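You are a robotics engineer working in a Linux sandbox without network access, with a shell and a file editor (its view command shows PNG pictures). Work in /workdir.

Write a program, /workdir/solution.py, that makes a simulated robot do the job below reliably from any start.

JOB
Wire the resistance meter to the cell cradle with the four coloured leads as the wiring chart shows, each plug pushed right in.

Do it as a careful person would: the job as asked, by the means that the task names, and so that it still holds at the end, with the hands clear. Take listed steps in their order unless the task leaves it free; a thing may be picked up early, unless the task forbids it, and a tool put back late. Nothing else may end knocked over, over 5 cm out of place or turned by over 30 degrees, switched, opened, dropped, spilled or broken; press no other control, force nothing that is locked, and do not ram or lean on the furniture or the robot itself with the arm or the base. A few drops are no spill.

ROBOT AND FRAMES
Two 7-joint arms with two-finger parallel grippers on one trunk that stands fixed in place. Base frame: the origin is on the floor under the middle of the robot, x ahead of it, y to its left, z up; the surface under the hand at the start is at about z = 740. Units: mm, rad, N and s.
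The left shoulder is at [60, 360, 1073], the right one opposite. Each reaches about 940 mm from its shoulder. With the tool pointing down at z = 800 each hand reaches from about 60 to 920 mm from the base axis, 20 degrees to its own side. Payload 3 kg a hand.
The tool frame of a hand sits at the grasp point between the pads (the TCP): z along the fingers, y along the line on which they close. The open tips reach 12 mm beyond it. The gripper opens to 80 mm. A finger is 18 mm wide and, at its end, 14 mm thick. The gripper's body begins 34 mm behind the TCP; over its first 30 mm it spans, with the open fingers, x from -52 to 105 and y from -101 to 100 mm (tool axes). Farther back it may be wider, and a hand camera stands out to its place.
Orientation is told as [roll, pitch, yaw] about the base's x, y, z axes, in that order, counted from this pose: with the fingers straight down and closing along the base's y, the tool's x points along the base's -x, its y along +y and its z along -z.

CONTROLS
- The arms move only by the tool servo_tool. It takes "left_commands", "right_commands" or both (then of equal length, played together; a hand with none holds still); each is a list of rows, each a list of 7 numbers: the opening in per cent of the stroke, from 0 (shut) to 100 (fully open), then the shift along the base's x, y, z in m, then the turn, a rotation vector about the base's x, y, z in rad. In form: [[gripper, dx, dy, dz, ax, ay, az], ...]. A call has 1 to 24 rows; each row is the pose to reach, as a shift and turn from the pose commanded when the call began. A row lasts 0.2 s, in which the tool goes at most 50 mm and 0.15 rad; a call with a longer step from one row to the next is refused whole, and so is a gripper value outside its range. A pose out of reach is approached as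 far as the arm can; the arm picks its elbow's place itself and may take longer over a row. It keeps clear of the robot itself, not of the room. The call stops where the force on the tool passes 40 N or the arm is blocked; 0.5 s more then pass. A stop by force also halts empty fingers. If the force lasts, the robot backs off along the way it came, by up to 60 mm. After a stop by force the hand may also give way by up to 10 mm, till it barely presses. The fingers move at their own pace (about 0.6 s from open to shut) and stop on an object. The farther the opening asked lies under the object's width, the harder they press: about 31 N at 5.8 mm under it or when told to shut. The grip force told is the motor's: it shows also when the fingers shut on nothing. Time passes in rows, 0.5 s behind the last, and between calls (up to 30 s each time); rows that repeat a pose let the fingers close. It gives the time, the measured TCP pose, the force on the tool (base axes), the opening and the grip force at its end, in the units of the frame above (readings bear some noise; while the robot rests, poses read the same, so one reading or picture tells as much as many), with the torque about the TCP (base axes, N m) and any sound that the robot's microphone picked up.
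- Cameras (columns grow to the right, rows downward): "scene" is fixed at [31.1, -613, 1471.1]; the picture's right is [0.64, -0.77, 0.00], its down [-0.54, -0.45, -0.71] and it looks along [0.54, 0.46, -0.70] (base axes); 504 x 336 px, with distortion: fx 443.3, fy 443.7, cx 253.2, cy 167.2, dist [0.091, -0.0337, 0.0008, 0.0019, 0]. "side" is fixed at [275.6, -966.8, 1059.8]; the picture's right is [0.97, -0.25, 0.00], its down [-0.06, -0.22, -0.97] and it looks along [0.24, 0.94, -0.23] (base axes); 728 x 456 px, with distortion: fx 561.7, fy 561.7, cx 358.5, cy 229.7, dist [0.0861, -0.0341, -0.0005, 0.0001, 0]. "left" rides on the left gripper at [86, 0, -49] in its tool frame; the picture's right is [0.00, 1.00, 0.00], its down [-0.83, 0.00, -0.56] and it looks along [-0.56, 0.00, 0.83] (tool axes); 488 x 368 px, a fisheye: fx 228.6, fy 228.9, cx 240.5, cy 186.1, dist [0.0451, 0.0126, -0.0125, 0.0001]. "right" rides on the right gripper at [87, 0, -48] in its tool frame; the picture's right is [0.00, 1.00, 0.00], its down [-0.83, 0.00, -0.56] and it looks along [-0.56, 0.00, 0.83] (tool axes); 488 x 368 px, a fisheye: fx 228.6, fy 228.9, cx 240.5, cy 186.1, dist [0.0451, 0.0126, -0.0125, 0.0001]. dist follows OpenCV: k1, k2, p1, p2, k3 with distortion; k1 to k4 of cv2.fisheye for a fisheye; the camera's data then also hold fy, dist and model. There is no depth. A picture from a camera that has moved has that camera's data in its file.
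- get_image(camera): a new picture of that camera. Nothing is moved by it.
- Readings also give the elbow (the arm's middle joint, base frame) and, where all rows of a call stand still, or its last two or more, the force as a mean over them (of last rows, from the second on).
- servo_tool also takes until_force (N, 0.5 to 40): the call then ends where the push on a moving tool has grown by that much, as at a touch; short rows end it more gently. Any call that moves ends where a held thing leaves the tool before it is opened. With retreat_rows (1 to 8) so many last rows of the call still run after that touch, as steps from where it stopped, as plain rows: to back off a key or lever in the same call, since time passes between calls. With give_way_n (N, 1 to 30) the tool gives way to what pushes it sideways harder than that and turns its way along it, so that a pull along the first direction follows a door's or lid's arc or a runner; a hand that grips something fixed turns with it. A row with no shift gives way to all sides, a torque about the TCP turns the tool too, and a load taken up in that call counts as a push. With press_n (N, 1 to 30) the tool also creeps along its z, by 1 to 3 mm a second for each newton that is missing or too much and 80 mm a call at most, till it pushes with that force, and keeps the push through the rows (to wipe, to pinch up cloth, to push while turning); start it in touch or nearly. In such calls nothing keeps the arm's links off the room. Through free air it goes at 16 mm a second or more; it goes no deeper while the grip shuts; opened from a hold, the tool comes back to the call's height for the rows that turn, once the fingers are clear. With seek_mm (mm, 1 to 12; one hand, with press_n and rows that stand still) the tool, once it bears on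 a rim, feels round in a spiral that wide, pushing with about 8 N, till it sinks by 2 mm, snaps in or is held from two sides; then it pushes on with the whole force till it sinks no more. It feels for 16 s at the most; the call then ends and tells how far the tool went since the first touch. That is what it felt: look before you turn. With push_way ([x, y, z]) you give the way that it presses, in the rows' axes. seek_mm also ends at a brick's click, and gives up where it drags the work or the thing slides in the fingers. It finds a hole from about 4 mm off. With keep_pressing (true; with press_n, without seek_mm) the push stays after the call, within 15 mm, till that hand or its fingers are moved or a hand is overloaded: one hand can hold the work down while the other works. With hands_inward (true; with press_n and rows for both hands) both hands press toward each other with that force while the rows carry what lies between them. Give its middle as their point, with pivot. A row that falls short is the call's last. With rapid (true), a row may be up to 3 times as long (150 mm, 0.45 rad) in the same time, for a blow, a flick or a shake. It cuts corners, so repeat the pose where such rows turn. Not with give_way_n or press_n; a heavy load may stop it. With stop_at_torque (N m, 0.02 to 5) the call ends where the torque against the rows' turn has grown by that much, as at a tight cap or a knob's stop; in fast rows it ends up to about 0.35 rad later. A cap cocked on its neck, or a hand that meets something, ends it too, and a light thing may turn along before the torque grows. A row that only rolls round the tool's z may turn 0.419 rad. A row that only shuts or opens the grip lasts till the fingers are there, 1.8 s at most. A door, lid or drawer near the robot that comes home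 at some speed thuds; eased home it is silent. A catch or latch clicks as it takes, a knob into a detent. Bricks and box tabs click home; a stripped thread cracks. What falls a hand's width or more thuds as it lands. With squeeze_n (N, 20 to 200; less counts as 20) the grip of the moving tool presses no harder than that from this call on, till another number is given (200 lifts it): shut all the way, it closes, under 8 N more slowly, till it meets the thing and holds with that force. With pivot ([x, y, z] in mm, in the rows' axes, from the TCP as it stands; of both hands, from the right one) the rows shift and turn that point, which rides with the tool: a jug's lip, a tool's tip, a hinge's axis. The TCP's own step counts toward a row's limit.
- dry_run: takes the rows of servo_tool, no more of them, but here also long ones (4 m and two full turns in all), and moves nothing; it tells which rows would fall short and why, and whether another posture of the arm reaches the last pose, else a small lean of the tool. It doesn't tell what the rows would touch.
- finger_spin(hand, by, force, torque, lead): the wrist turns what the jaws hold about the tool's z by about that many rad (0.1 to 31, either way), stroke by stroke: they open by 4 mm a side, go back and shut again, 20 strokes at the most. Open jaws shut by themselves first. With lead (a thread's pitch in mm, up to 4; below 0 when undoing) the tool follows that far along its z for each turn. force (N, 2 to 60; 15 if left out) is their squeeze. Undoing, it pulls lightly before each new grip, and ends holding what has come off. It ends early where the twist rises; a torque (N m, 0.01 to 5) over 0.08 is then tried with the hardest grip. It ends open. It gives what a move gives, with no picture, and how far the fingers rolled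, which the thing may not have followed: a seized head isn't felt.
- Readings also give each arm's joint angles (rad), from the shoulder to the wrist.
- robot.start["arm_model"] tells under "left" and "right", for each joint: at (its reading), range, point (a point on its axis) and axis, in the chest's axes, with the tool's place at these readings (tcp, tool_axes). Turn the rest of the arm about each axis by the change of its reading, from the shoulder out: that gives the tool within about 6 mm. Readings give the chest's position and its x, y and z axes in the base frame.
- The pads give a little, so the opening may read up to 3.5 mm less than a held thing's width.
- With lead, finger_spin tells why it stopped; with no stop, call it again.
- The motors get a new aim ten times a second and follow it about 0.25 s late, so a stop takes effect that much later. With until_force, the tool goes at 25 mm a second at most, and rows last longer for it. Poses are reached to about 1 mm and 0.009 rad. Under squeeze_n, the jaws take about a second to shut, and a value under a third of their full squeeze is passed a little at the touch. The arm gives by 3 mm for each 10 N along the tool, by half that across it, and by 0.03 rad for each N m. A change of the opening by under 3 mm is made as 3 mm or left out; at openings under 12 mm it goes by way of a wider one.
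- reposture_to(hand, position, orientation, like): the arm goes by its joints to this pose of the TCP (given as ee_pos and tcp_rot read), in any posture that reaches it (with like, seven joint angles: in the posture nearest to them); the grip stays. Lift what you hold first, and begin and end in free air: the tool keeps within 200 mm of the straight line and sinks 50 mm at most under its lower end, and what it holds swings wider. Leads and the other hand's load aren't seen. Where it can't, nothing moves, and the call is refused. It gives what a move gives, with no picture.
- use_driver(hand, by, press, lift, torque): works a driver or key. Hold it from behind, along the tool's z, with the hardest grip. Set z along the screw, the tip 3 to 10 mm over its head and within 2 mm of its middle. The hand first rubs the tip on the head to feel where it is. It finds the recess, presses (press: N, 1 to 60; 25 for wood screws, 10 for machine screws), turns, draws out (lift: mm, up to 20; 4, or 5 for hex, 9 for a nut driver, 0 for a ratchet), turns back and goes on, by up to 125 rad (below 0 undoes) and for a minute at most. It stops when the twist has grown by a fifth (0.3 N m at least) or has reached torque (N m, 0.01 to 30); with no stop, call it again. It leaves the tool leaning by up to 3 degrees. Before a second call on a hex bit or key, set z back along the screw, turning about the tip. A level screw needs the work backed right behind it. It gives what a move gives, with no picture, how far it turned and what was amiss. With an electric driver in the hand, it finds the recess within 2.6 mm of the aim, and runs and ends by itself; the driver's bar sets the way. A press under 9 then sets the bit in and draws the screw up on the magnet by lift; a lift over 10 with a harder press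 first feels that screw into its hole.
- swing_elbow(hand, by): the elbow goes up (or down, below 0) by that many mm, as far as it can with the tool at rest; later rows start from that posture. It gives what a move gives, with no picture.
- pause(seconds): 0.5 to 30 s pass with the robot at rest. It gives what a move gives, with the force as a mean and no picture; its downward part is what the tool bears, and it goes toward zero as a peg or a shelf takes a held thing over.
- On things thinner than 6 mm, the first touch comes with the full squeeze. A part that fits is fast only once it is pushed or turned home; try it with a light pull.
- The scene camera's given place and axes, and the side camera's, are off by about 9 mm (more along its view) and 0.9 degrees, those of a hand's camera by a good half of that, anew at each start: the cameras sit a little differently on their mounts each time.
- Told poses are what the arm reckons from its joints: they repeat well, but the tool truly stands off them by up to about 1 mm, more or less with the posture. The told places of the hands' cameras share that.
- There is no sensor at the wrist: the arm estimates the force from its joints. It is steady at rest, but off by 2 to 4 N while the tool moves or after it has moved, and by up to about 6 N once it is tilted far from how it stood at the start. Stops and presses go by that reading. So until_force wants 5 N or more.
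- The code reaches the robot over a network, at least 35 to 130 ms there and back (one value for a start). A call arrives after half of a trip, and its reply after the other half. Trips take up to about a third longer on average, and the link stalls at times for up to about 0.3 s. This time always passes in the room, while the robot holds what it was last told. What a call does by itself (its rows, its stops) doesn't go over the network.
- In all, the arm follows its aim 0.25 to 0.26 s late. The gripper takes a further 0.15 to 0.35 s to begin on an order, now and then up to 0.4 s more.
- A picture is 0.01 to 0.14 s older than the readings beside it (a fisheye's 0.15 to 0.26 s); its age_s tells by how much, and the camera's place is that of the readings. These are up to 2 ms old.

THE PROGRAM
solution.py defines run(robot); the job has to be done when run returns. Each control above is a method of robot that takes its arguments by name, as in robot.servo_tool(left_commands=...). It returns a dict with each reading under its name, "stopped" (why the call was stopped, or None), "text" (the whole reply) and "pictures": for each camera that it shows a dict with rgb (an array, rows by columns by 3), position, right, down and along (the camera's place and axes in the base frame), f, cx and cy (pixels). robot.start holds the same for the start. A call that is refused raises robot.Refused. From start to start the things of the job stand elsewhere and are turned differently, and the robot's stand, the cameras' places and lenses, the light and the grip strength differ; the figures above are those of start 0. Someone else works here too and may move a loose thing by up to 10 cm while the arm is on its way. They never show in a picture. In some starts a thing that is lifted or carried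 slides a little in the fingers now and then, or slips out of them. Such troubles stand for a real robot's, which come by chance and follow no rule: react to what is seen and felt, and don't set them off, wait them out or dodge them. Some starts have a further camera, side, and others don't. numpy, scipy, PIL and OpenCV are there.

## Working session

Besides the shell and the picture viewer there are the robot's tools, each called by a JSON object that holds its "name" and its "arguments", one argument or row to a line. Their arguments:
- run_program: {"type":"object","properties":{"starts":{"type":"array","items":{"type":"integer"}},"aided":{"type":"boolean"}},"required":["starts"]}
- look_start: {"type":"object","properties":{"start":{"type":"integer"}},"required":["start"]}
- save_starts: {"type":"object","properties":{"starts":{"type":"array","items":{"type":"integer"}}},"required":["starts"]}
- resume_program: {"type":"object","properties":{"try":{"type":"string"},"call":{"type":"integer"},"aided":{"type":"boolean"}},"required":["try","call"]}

Start 0 reads:
clock: 0.0
left_ee_pos: [405.2, 67.1, 1072.9]
left_tcp_rot: [0.0, 0.0, 0.001]
left_ft_force: [0.0, 0.0, 0.0]
left_wrist_torque: [0.0, 0.0, 0.0]
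left_grip_width: 80.0
left_gripper_force: 0.1
left_joint angles: [0.56, -0.286, 0.136, 2.375, 0.044, 1.051, 0.67]
left_elbow: [44.9, 356.1, 1399.1]
right_ee_pos: [432.1, -378.2, 1077.8]
right_tcp_rot: [0.0, 0.0, 0.0]
right_ft_force: [0.0, 0.0, 0.0]
right_wrist_torque: [0.0, 0.0, 0.0]
right_grip_width: 80.0
right_gripper_force: 0.1
right_joint angles: [-0.058, -0.552, 0.009, 2.594, 0.005, 1.1, -0.054]
right_elbow: [-34.9, -353.9, 1385.0]
chest position: [0.0, 0.0, 1073.0]
chest axes: [[1.0, 0.0004, 0.0], [-0.0004, 1.0, 0.0], [0.0, 0.0, 1.0]]
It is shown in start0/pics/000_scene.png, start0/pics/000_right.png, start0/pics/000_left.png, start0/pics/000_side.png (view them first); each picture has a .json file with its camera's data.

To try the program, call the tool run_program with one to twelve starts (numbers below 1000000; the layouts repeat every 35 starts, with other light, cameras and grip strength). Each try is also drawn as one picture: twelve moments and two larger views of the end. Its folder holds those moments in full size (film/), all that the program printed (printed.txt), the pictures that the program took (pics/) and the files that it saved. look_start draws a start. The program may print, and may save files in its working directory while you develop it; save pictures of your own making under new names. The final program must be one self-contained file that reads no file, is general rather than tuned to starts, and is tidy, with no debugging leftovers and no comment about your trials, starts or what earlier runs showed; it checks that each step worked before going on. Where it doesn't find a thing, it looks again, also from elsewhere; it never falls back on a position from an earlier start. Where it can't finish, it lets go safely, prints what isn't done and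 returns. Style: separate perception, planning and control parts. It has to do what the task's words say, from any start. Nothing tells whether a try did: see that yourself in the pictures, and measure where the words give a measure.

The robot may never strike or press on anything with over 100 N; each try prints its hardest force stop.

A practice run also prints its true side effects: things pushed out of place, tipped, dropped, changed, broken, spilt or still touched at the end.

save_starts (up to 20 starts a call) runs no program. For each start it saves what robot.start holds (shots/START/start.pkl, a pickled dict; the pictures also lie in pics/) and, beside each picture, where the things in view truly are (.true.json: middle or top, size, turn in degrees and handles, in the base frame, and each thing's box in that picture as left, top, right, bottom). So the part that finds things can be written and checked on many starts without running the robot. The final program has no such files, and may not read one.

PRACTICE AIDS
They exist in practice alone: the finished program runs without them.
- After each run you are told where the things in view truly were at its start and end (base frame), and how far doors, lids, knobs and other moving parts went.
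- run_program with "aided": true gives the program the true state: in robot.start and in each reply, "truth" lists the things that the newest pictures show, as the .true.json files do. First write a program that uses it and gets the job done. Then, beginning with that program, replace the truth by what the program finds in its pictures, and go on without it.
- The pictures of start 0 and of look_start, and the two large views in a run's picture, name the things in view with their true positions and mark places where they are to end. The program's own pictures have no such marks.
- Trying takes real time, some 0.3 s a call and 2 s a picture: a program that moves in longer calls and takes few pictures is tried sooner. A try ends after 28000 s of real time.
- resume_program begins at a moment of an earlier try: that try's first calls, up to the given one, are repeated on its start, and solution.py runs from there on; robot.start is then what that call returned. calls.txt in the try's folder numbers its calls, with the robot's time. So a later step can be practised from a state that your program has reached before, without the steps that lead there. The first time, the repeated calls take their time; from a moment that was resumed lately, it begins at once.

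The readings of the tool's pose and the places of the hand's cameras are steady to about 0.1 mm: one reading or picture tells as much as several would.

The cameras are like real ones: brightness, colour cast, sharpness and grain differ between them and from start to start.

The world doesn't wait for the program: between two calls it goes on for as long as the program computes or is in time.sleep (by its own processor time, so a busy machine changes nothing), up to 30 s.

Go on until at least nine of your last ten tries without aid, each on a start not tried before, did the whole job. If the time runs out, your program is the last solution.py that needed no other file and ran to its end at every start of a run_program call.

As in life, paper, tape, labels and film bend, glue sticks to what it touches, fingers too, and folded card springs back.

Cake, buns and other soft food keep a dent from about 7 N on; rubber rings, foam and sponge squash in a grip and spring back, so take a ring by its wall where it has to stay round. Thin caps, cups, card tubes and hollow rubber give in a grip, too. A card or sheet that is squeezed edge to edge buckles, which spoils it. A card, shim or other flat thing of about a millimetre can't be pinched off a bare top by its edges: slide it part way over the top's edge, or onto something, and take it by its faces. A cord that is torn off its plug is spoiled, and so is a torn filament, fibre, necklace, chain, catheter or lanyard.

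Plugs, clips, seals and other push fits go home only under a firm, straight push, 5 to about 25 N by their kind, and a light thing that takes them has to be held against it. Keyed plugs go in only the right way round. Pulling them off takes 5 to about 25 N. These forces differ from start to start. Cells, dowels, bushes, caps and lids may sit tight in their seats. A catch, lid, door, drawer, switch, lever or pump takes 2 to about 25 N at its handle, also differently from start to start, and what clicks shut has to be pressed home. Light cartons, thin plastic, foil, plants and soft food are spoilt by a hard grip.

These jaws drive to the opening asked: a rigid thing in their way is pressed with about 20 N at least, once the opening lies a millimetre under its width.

```bash
cd /workdir; ls -laR . | head -60; cat start0/pics/*.json; nproc; free -g; python3 -c "import cv2, scipy, numpy, sys; print(cv2.__version__, scipy.__version__, numpy.__version__, sys.version)"; pip list 2>/dev/null
```

```text
.:
total 16
drwxr-xr-x  4 agent agent 4096 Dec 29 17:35 .
drwxr-xr-x 22 root  root  4096 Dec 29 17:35 ..
drwxr-xr-x  2 agent agent 4096 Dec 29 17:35 pics
drwxr-xr-x  3 agent agent 4096 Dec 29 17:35 start0

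./pics:
total 8
drwxr-xr-x 2 agent agent 4096 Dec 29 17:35 .
drwxr-xr-x 4 agent agent 4096 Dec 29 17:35 ..

./start0:
total 12
drwxr-xr-x 3 agent agent 4096 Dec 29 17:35 .
drwxr-xr-x 4 agent agent 4096 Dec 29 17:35 ..
drwxr-xr-x 2 agent agent 4096 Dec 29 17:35 pics

./start0/pics:
total 1200
drwxr-xr-x 2 agent agent   4096 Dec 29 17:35 .
drwxr-xr-x 3 agent agent   4096 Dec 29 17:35 ..
-rw-r--r-- 1 agent agent    265 Jan  1  1970 000_left.json
-rw-r--r-- 1 agent agent 242929 Jan  1  1970 000_left.png
-rw-r--r-- 1 agent agent    268 Jan  1  1970 000_right.json
-rw-r--r-- 1 agent agent 264097 Jan  1  1970 000_right.png
-rw-r--r-- 1 agent agent    271 Jan  1  1970 000_scene.json
-rw-r--r-- 1 agent agent 279150 Jan  1  1970 000_scene.png
-rw-r--r-- 1 agent agent    274 Jan  1  1970 000_side.json
-rw-r--r-- 1 agent agent 408452 Jan  1  1970 000_side.png
{"position": [318.9, 67.6, 1121.8], "right": [-0.003, 1.0, 0.0003], "down": [0.827, 0.0023, 0.5622], "along": [0.5622, 0.0019, -0.827], "f": 228.6, "cx": 240.5, "cy": 186.1, "fy": 228.9, "dist": [0.0451, 0.0126, -0.0125, 0.0001], "model": "fisheye", "age_s": 0.231}{"position": [344.0, -377.5, 1126.6], "right": [-0.0019, 1.0, 0.0006], "down": [0.827, 0.0013, 0.5622], "along": [0.5622, 0.0015, -0.827], "f": 228.6, "cx": 240.5, "cy": 186.1, "fy": 228.9, "dist": [0.0451, 0.0126, -0.0125, 0.0001], "model": "fisheye", "age_s": 0.186}{"position": [31.1, -613.0, 1471.1], "right": [0.6434, -0.7655, 0.0], "down": [-0.539, -0.453, -0.7101], "along": [0.5436, 0.4569, -0.7041], "f": 443.3, "cx": 253.2, "cy": 167.2, "fy": 443.7, "dist": [0.091, -0.0337, 0.0008, 0.0019, 0], "model": "radial", "age_s": 0.063}{"position": [275.6, -966.8, 1059.8], "right": [0.968, -0.251, 0.0], "down": [-0.0582, -0.2245, -0.9727], "along": [0.2441, 0.9416, -0.2319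], "f": 561.7, "cx": 358.5, "cy": 229.7, "fy": 561.7, "dist": [0.0861, -0.0341, -0.0005, 0.0001, 0], "model": "radial", "age_s": 0.082}2
               total        used        free      shared  buff/cache   available
Mem:               3           0           3           0           0           3
Swap:              0           0           0
4.12.0 1.16.1 2.3.5 3.13.15 (main, Aug  5 2026, 12:25:43) [GCC 15.3.0]
```

View /workdir/start0/pics/000_scene.png

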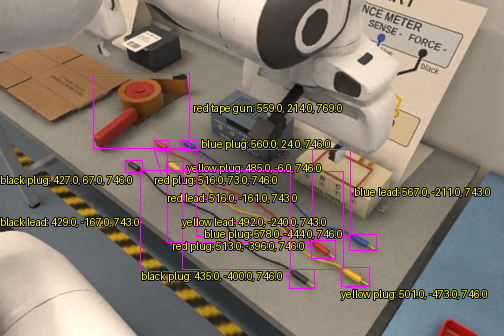

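View /workdir/start0/pics/000_right.png

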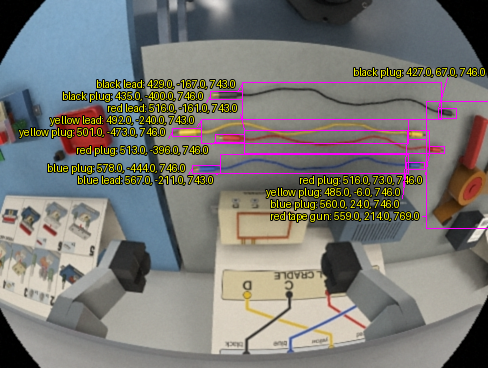

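View /workdir/start0/pics/000_left.png

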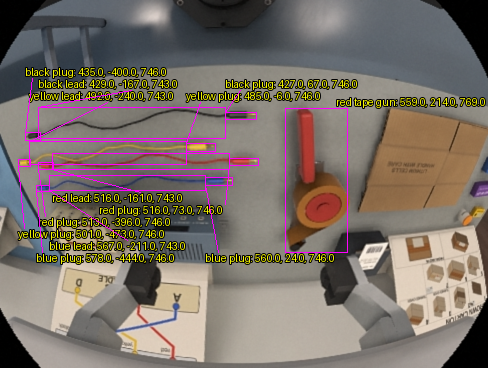

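View /workdir/start0/pics/000_side.png

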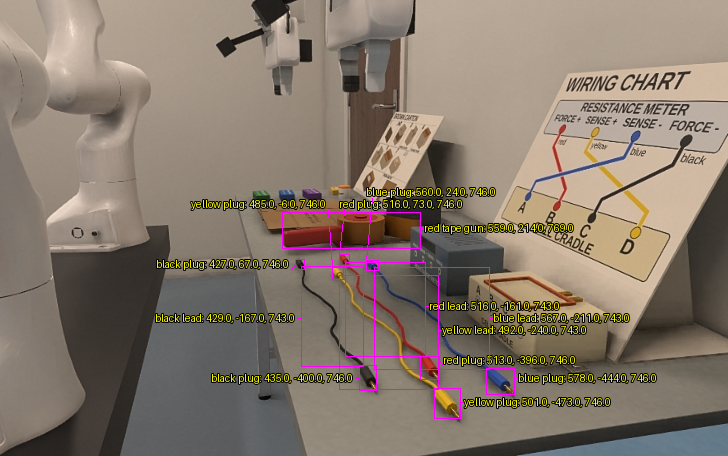

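{"name": "save_starts", "arguments": {
  "starts": [0,1,2,3,4,5,6,7,8,9,10,11,12,13,14,15,16,17,18,19]
}}

```text
shots/0: start.pkl, pics/000_scene.true.json, pics/000_right.true.json, pics/000_left.true.json, pics/000_side.true.json
shots/1: start.pkl, pics/000_scene.true.json, pics/000_right.true.json, pics/000_left.true.json, pics/000_side.true.json
shots/2: start.pkl, pics/000_scene.true.json, pics/000_right.true.json, pics/000_left.true.json, pics/000_side.true.json
shots/3: start.pkl, pics/000_scene.true.json, pics/000_right.true.json, pics/000_left.true.json, pics/000_side.true.json
shots/4: start.pkl, pics/000_scene.true.json, pics/000_right.true.json, pics/000_left.true.json, pics/000_side.true.json
shots/5: start.pkl, pics/000_scene.true.json, pics/000_right.true.json, pics/000_left.true.json, pics/000_side.true.json
shots/6: start.pkl, pics/000_scene.true.json, pics/000_right.true.json, pics/000_left.true.json, pics/000_side.true.json
shots/7: start.pkl, pics/000_scene.true.json, pics/000_right.true.json, pics/000_left.true.json, pics/000_side.true.json
shots/8: start.pkl, pics/000_scene.true.json, pics/000_right.true.json, pics/000_left.true.json, pics/000_side.true.json
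shots/9: start.pkl, pics/000_scene.true.json, pics/000_right.true.json, pics/000_left.true.json, pics/000_side.true.json
shots/10: start.pkl, pics/000_scene.true.json, pics/000_right.true.json, pics/000_left.true.json, pics/000_side.true.json
shots/11: start.pkl, pics/000_scene.true.json, pics/000_right.true.json, pics/000_left.true.json, pics/000_side.true.json
shots/12: start.pkl, pics/000_scene.true.json, pics/000_right.true.json, pics/000_left.true.json, pics/000_side.true.json
shots/13: start.pkl, pics/000_scene.true.json, pics/000_right.true.json, pics/000_left.true.json, pics/000_side.true.json
shots/14: start.pkl, pics/000_scene.true.json, pics/000_right.true.json, pics/000_left.true.json, pics/000_side.true.json
shots/15: start.pkl, pics/000_scene.true.json, pics/000_right.true.json, pics/000_left.true.json, pics/000_side.true.json
shots/16: start.pkl, pics/000_scene.true.json, pics/000_right.true.json, pics/000_left.true.json, pics/000_side.true.json
shots/17: start.pkl, pics/000_scene.true.json, pics/000_right.true.json, pics/000_left.true.json, pics/000_side.true.json
shots/18: start.pkl, pics/000_scene.true.json, pics/000_right.true.json, pics/000_left.true.json, pics/000_side.true.json
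shots/19: start.pkl, pics/000_scene.true.json, pics/000_right.true.json, pics/000_left.true.json, pics/000_side.true.json
```

{"name": "save_starts", "arguments": {
  "starts": [20,21,22,23,24,25,26,27,28,29,30,31,32,33,34]
}}

```text
shots/20: start.pkl, pics/000_scene.true.json, pics/000_right.true.json, pics/000_left.true.json, pics/000_side.true.json
shots/21: start.pkl, pics/000_scene.true.json, pics/000_right.true.json, pics/000_left.true.json, pics/000_side.true.json
shots/22: start.pkl, pics/000_scene.true.json, pics/000_right.true.json, pics/000_left.true.json, pics/000_side.true.json
shots/23: start.pkl, pics/000_scene.true.json, pics/000_right.true.json, pics/000_left.true.json, pics/000_side.true.json
shots/24: start.pkl, pics/000_scene.true.json, pics/000_right.true.json, pics/000_left.true.json, pics/000_side.true.json
shots/25: start.pkl, pics/000_scene.true.json, pics/000_right.true.json, pics/000_left.true.json, pics/000_side.true.json
shots/26: start.pkl, pics/000_scene.true.json, pics/000_right.true.json, pics/000_left.true.json, pics/000_side.true.json
shots/27: start.pkl, pics/000_scene.true.json, pics/000_right.true.json, pics/000_left.true.json, pics/000_side.true.json
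shots/28: start.pkl, pics/000_scene.true.json, pics/000_right.true.json, pics/000_left.true.json, pics/000_side.true.json
shots/29: start.pkl, pics/000_scene.true.json, pics/000_right.true.json, pics/000_left.true.json, pics/000_side.true.json
shots/30: start.pkl, pics/000_scene.true.json, pics/000_right.true.json, pics/000_left.true.json, pics/000_side.true.json
shots/31: start.pkl, pics/000_scene.true.json, pics/000_right.true.json, pics/000_left.true.json, pics/000_side.true.json
shots/32: start.pkl, pics/000_scene.true.json, pics/000_right.true.json, pics/000_left.true.json, pics/000_side.true.json
shots/33: start.pkl, pics/000_scene.true.json, pics/000_right.true.json, pics/000_left.true.json, pics/000_side.true.json
shots/34: start.pkl, pics/000_scene.true.json, pics/000_right.true.json, pics/000_left.true.json, pics/000_side.true.json
```

```bash
cd /workdir; ls -R shots/0; cat shots/0/pics/000_right.true.json; echo; python3 -c "
import pickle
d=pickle.load(open('shots/0/start.pkl','rb'))
for k,v in d.items():
    if k=='pictures':
        for c,p in v.items(): print(c,{a:(b if a!='rgb' else b.shape) for a,b in p.items()})
    else: print(k,':',v)
"
```

```text
shots/0:
pics
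start.pkl

shots/0/pics:
000_left.json
000_left.png
000_left.true.json
000_right.json
000_right.png
000_right.true.json
000_scene.json
000_scene.png
000_scene.true.json
000_side.json
000_side.png
000_side.true.json
{"time_s": 0.0, "things": [{"name": "red lead", "centre": [516.0, -161.0, 743.0], "corners": [[516.0, 48.0, 746.0], [515.0, -371.0, 746.0], [515.0, -371.0, 746.0], [516.0, 48.0, 746.0]], "top_z": 746.0, "box": [244, 130, 429, 153]}, {"name": "red plug", "centre": [516.0, 73.0, 746.0], "size": [13.0, 13.0, 54.0], "yaw": 180.0, "tilt": 90, "foot_top_z": [740.0, 753.0], "box": [429, 146, 444, 153]}, {"name": "red plug", "centre": [513.0, -396.0, 746.0], "size": [13.0, 13.0, 54.0], "yaw": 177.0, "tilt": 90, "foot_top_z": [740.0, 753.0], "box": [215, 134, 244, 142]}, {"name": "yellow lead", "centre": [492.0, -240.0, 743.0], "corners": [[486.0, -31.0, 746.0], [500.0, -448.0, 746.0], [500.0, -448.0, 746.0], [486.0, -31.0, 746.0]], "top_z": 746.0, "box": [201, 119, 408, 143]}, {"name": "yellow plug", "centre": [485.0, -6.0, 746.0], "size": [13.0, 13.0, 54.0], "yaw": -4.0, "tilt": 90, "foot_top_z": [740.0, 753.0], "box": [407, 130, 426, 139]}, {"name": "yellow plug", "centre": [501.0, -473.0, 746.0], "size": [13.0, 13.0, 54.0], "yaw": -178.0, "tilt": 90, "foot_top_z": [740.0, 753.0], "box": [172, 128, 201, 136]}, {"name": "blue lead", "centre": [567.0, -211.0, 743.0], "corners": [[561.0, -1.0, 746.0], [577.0, -419.0, 746.0], [577.0, -419.0, 746.0], [561.0, -1.0, 746.0]], "top_z": 746.0, "box": [220, 154, 408, 173]}, {"name": "blue plug", "centre": [560.0, 24.0, 746.0], "size": [13.0, 13.0, 54.0], "yaw": 2.0, "tilt": 90, "foot_top_z": [740.0, 753.0], "box": [406, 162, 424, 169]}, {"name": "blue plug", "centre": [578.0, -444.0, 746.0], "size": [13.0, 13.0, 54.0], "yaw":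 -178.0, "tilt": 90, "foot_top_z": [740.0, 753.0], "box": [192, 165, 220, 173]}, {"name": "black lead", "centre": [429.0, -167.0, 743.0], "corners": [[428.0, 42.0, 746.0], [435.0, -375.0, 746.0], [435.0, -375.0, 746.0], [428.0, 42.0, 746.0]], "top_z": 746.0, "box": [242, 82, 441, 119]}, {"name": "black plug", "centre": [427.0, 67.0, 746.0], "size": [13.0, 13.0, 54.0], "yaw": 1.0, "tilt": 90, "foot_top_z": [740.0, 753.0], "box": [438, 108, 456, 118]}, {"name": "black plug", "centre": [435.0, -400.0, 746.0], "size": [13.0, 13.0, 54.0], "yaw": -179.0, "tilt": 90, "foot_top_z": [740.0, 753.0], "box": [210, 91, 242, 99]}, {"name": "red tape gun", "centre": [559.0, 214.0, 769.0], "size": [307.0, 125.0, 58.0], "yaw": 10.0, "tilt": 0, "foot_top_z": [740.0, 798.0], "handles": [[470.0, 181.0, 769.0]], "box": [426, 101, 491, 228]}]}
stopped : None
text : clock: 0.0
left_ee_pos: [405.2, 67.1, 1072.9]
left_tcp_rot: [0.0, 0.0, 0.001]
left_ft_force: [0.0, 0.0, 0.0]
left_wrist_torque: [0.0, 0.0, 0.0]
left_grip_width: 80.0
left_gripper_force: 0.1
left_joint angles: [0.56, -0.286, 0.136, 2.375, 0.044, 1.051, 0.67]
left_elbow: [44.9, 356.1, 1399.1]
right_ee_pos: [432.1, -378.2, 1077.8]
right_tcp_rot: [0.0, 0.0, 0.0]
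right_ft_force: [0.0, 0.0, 0.0]
right_wrist_torque: [0.0, 0.0, 0.0]
right_grip_width: 80.0
right_gripper_force: 0.1
right_joint angles: [-0.058, -0.552, 0.009, 2.594, 0.005, 1.1, -0.054]
right_elbow: [-34.9, -353.9, 1385.0]
chest position: [0.0, 0.0, 1073.0]
chest axes: [[1.0, 0.0004, 0.0], [-0.0004, 1.0, 0.0], [0.0, 0.0, 1.0]]
clock : 0.0
left_ee_pos : [405.2, 67.1, 1072.9]
left_tcp_rot : [0.0, 0.0, 0.001]
left_ft_force : [0.0, 0.0, 0.0]
left_wrist_torque : [0.0, 0.0, 0.0]
left_grip_width : 80.0
left_gripper_force : 0.1
left_joint angles : [0.56, -0.286, 0.136, 2.375, 0.044, 1.051, 0.67]
left_elbow : [44.9, 356.1, 1399.1]
right_ee_pos : [432.1, -378.2, 1077.8]
right_tcp_rot : [0.0, 0.0, 0.0]
right_ft_force : [0.0, 0.0, 0.0]
right_wrist_torque : [0.0, 0.0, 0.0]
right_grip_width : 80.0
right_gripper_force : 0.1
right_joint angles : [-0.058, -0.552, 0.009, 2.594, 0.005, 1.1, -0.054]
right_elbow : [-34.9, -353.9, 1385.0]
chest position : [0.0, 0.0, 1073.0]
chest axes : [[1.0, 0.0004, 0.0], [-0.0004, 1.0, 0.0], [0.0, 0.0, 1.0]]
scene {'position': array([  31.1, -613. , 1471.1]), 'right': array([ 0.6434, -0.7655,  0.    ]), 'down': array([-0.539 , -0.453 , -0.7101]), 'along': array([ 0.5436,  0.4569, -0.7041]), 'f': 443.3, 'cx': 253.2, 'cy': 167.2, 'fy': 443.7, 'dist': array([ 0.091 , -0.0337,  0.0008,  0.0019,  0.    ]), 'model': 'radial', 'age_s': 0.063, 'rgb': (336, 504, 3)}
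right {'position': array([ 344. , -377.5, 1126.6]), 'right': array([-1.9e-03,  1.0e+00,  6.0e-04]), 'down': array([0.827 , 0.0013, 0.5622]), 'along': array([ 0.5622,  0.0015, -0.827 ]), 'f': 228.6, 'cx': 240.5, 'cy': 186.1, 'fy': 228.9, 'dist': array([ 0.0451,  0.0126, -0.0125,  0.0001]), 'model': 'fisheye', 'age_s': 0.186, 'rgb': (368, 488, 3)}
left {'position': array([ 318.9,   67.6, 1121.8]), 'right': array([-3.e-03,  1.e+00,  3.e-04]), 'down': array([0.827 , 0.0023, 0.5622]), 'along': array([ 0.5622,  0.0019, -0.827 ]), 'f': 228.6, 'cx': 240.5, 'cy': 186.1, 'fy': 228.9, 'dist': array([ 0.0451,  0.0126, -0.0125,  0.0001]), 'model': 'fisheye', 'age_s': 0.231, 'rgb': (368, 488, 3)}
side {'position': array([ 275.6, -966.8, 1059.8]), 'right': array([ 0.968, -0.251,  0.   ]), 'down': array([-0.0582, -0.2245, -0.9727]), 'along': array([ 0.2441,  0.9416, -0.2319]), 'f': 561.7, 'cx': 358.5, 'cy': 229.7, 'fy': 561.7, 'dist': array([ 0.0861, -0.0341, -0.0005,  0.0001,  0.    ]), 'model': 'radial', 'age_s': 0.082, 'rgb': (456, 728, 3)}
arm_model : {'left': {'at': [0.55955, -0.28693, 0.13631, 2.37557, 0.04416, 1.05051, 0.66986], 'range': [[-2.86234, 2.86234], [-1.72788, 1.72788], [-2.86234, 2.86234], [0.10472, 3.03687], [-2.86234, 2.86234], [-0.57596, 3.12414], [-3.64774, 2.07694]], 'point': [[60.0, 360.0, 0.0], [60.0, 360.0, 0.0], [-15.8, 407.5, 303.1], [44.7, 356.4, 326.2], [336.1, 121.6, 207.0], [336.1, 121.6, 207.0], [405.2, 67.0, 100.0]], 'axis': [[0.0, 0.0, -1.0], [0.5309, 0.8475, 0.0], [0.2398, -0.1502, -0.9591], [0.6364, 0.7704, 0.0384], [-0.6811, 0.5378, 0.4968], [0.6197, 0.7848, 0.0001], [-0.0003, 0.0001, 1.0]], 'slides': [False, False, False, False, False, False, False], 'tcp': [405.2, 67.0, 0.0], 'tool_axes': [[-1.0, -0.0014, -0.0003], [-0.0014, 1.0, -0.0001], [0.0003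, -0.0001, -1.0]]}, 'right': {'at': [-0.05794, -0.5517, 0.00803, 2.59338, 0.00471, 1.09938, -0.05358], 'range': [[-2.86234, 2.86234], [-1.72788, 1.72788], [-2.86234, 2.86234], [0.10472, 3.03687], [-2.86234, 2.86234], [-0.57596, 3.12414], [-3.64774, 2.07694]], 'point': [[60.0, -360.0, 0.0], [60.0, -360.0, 0.0], [-105.3, -350.4, 269.1], [-35.2, -353.8, 312.4], [344.0, -373.6, 211.6], [344.0, -373.6, 211.6], [431.9, -378.3, 104.7]], 'axis': [[0.0, 0.0, 1.0], [0.0579, 0.9983, 0.0], [-0.5232, 0.0304, 0.8517], [0.0511, 0.9987, -0.0042], [0.8898, -0.0475, -0.4538], [0.0533, 0.9986, 0.0], [0.0004, 0.0, -1.0]], 'slides': [False, False, False, False, False, False, False], 'tcp': [431.9, -378.3, 4.7], 'tool_axes': [[-1.0, -0.0004, -0.0004], [-0.0004, 1.0, 0.0], [0.0004, 0.0, -1.0]]}}
```

```bash
cd /workdir; mkdir -p v; cat > mont.py <<'E'
import sys, cv2, numpy as np
def mont(ims, cols, scale=1.0, labels=None):
    ims=[cv2.resize(i,None,fx=scale,fy=scale,interpolation=cv2.INTER_CUBIC if scale>1 else cv2.INTER_AREA) if scale!=1 else i.copy() for i in ims]
    h=max(i.shape[0] for i in ims); w=max(i.shape[1] for i in ims)
    rows=(len(ims)+cols-1)//cols
    o=np.zeros((rows*h,cols*w,3),np.uint8)
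    for k,i in enumerate(ims):
        if labels: cv2.putText(i,str(labels[k]),(4,18),0,0.6,(0,255,0),2)
        o[k//cols*h:k//cols*h+i.shape[0],k%cols*w:k%cols*w+i.shape[1]]=i
    return o
E
python3 -c "
from mont import *
import os
for a in range(0,35,12):
    r=[s for s in range(a,min(a+12,35))]
    for c in ['side','scene','right']:
        rr=[s for s in r if os.path.exists(f'shots/{s}/pics/000_{c}.png')]
        cv2.imwrite(f'v/{c}_{a}.png',mont([cv2.imread(f'shots/{s}/pics/000_{c}.png') for s in rr],3 if c=='side' else 4,0.85 if c=='side' else 1,rr))
"; ls v
```

```text
right_0.png
right_12.png
right_24.png
scene_0.png
scene_12.png
scene_24.png
side_0.png
side_12.png
side_24.png
```

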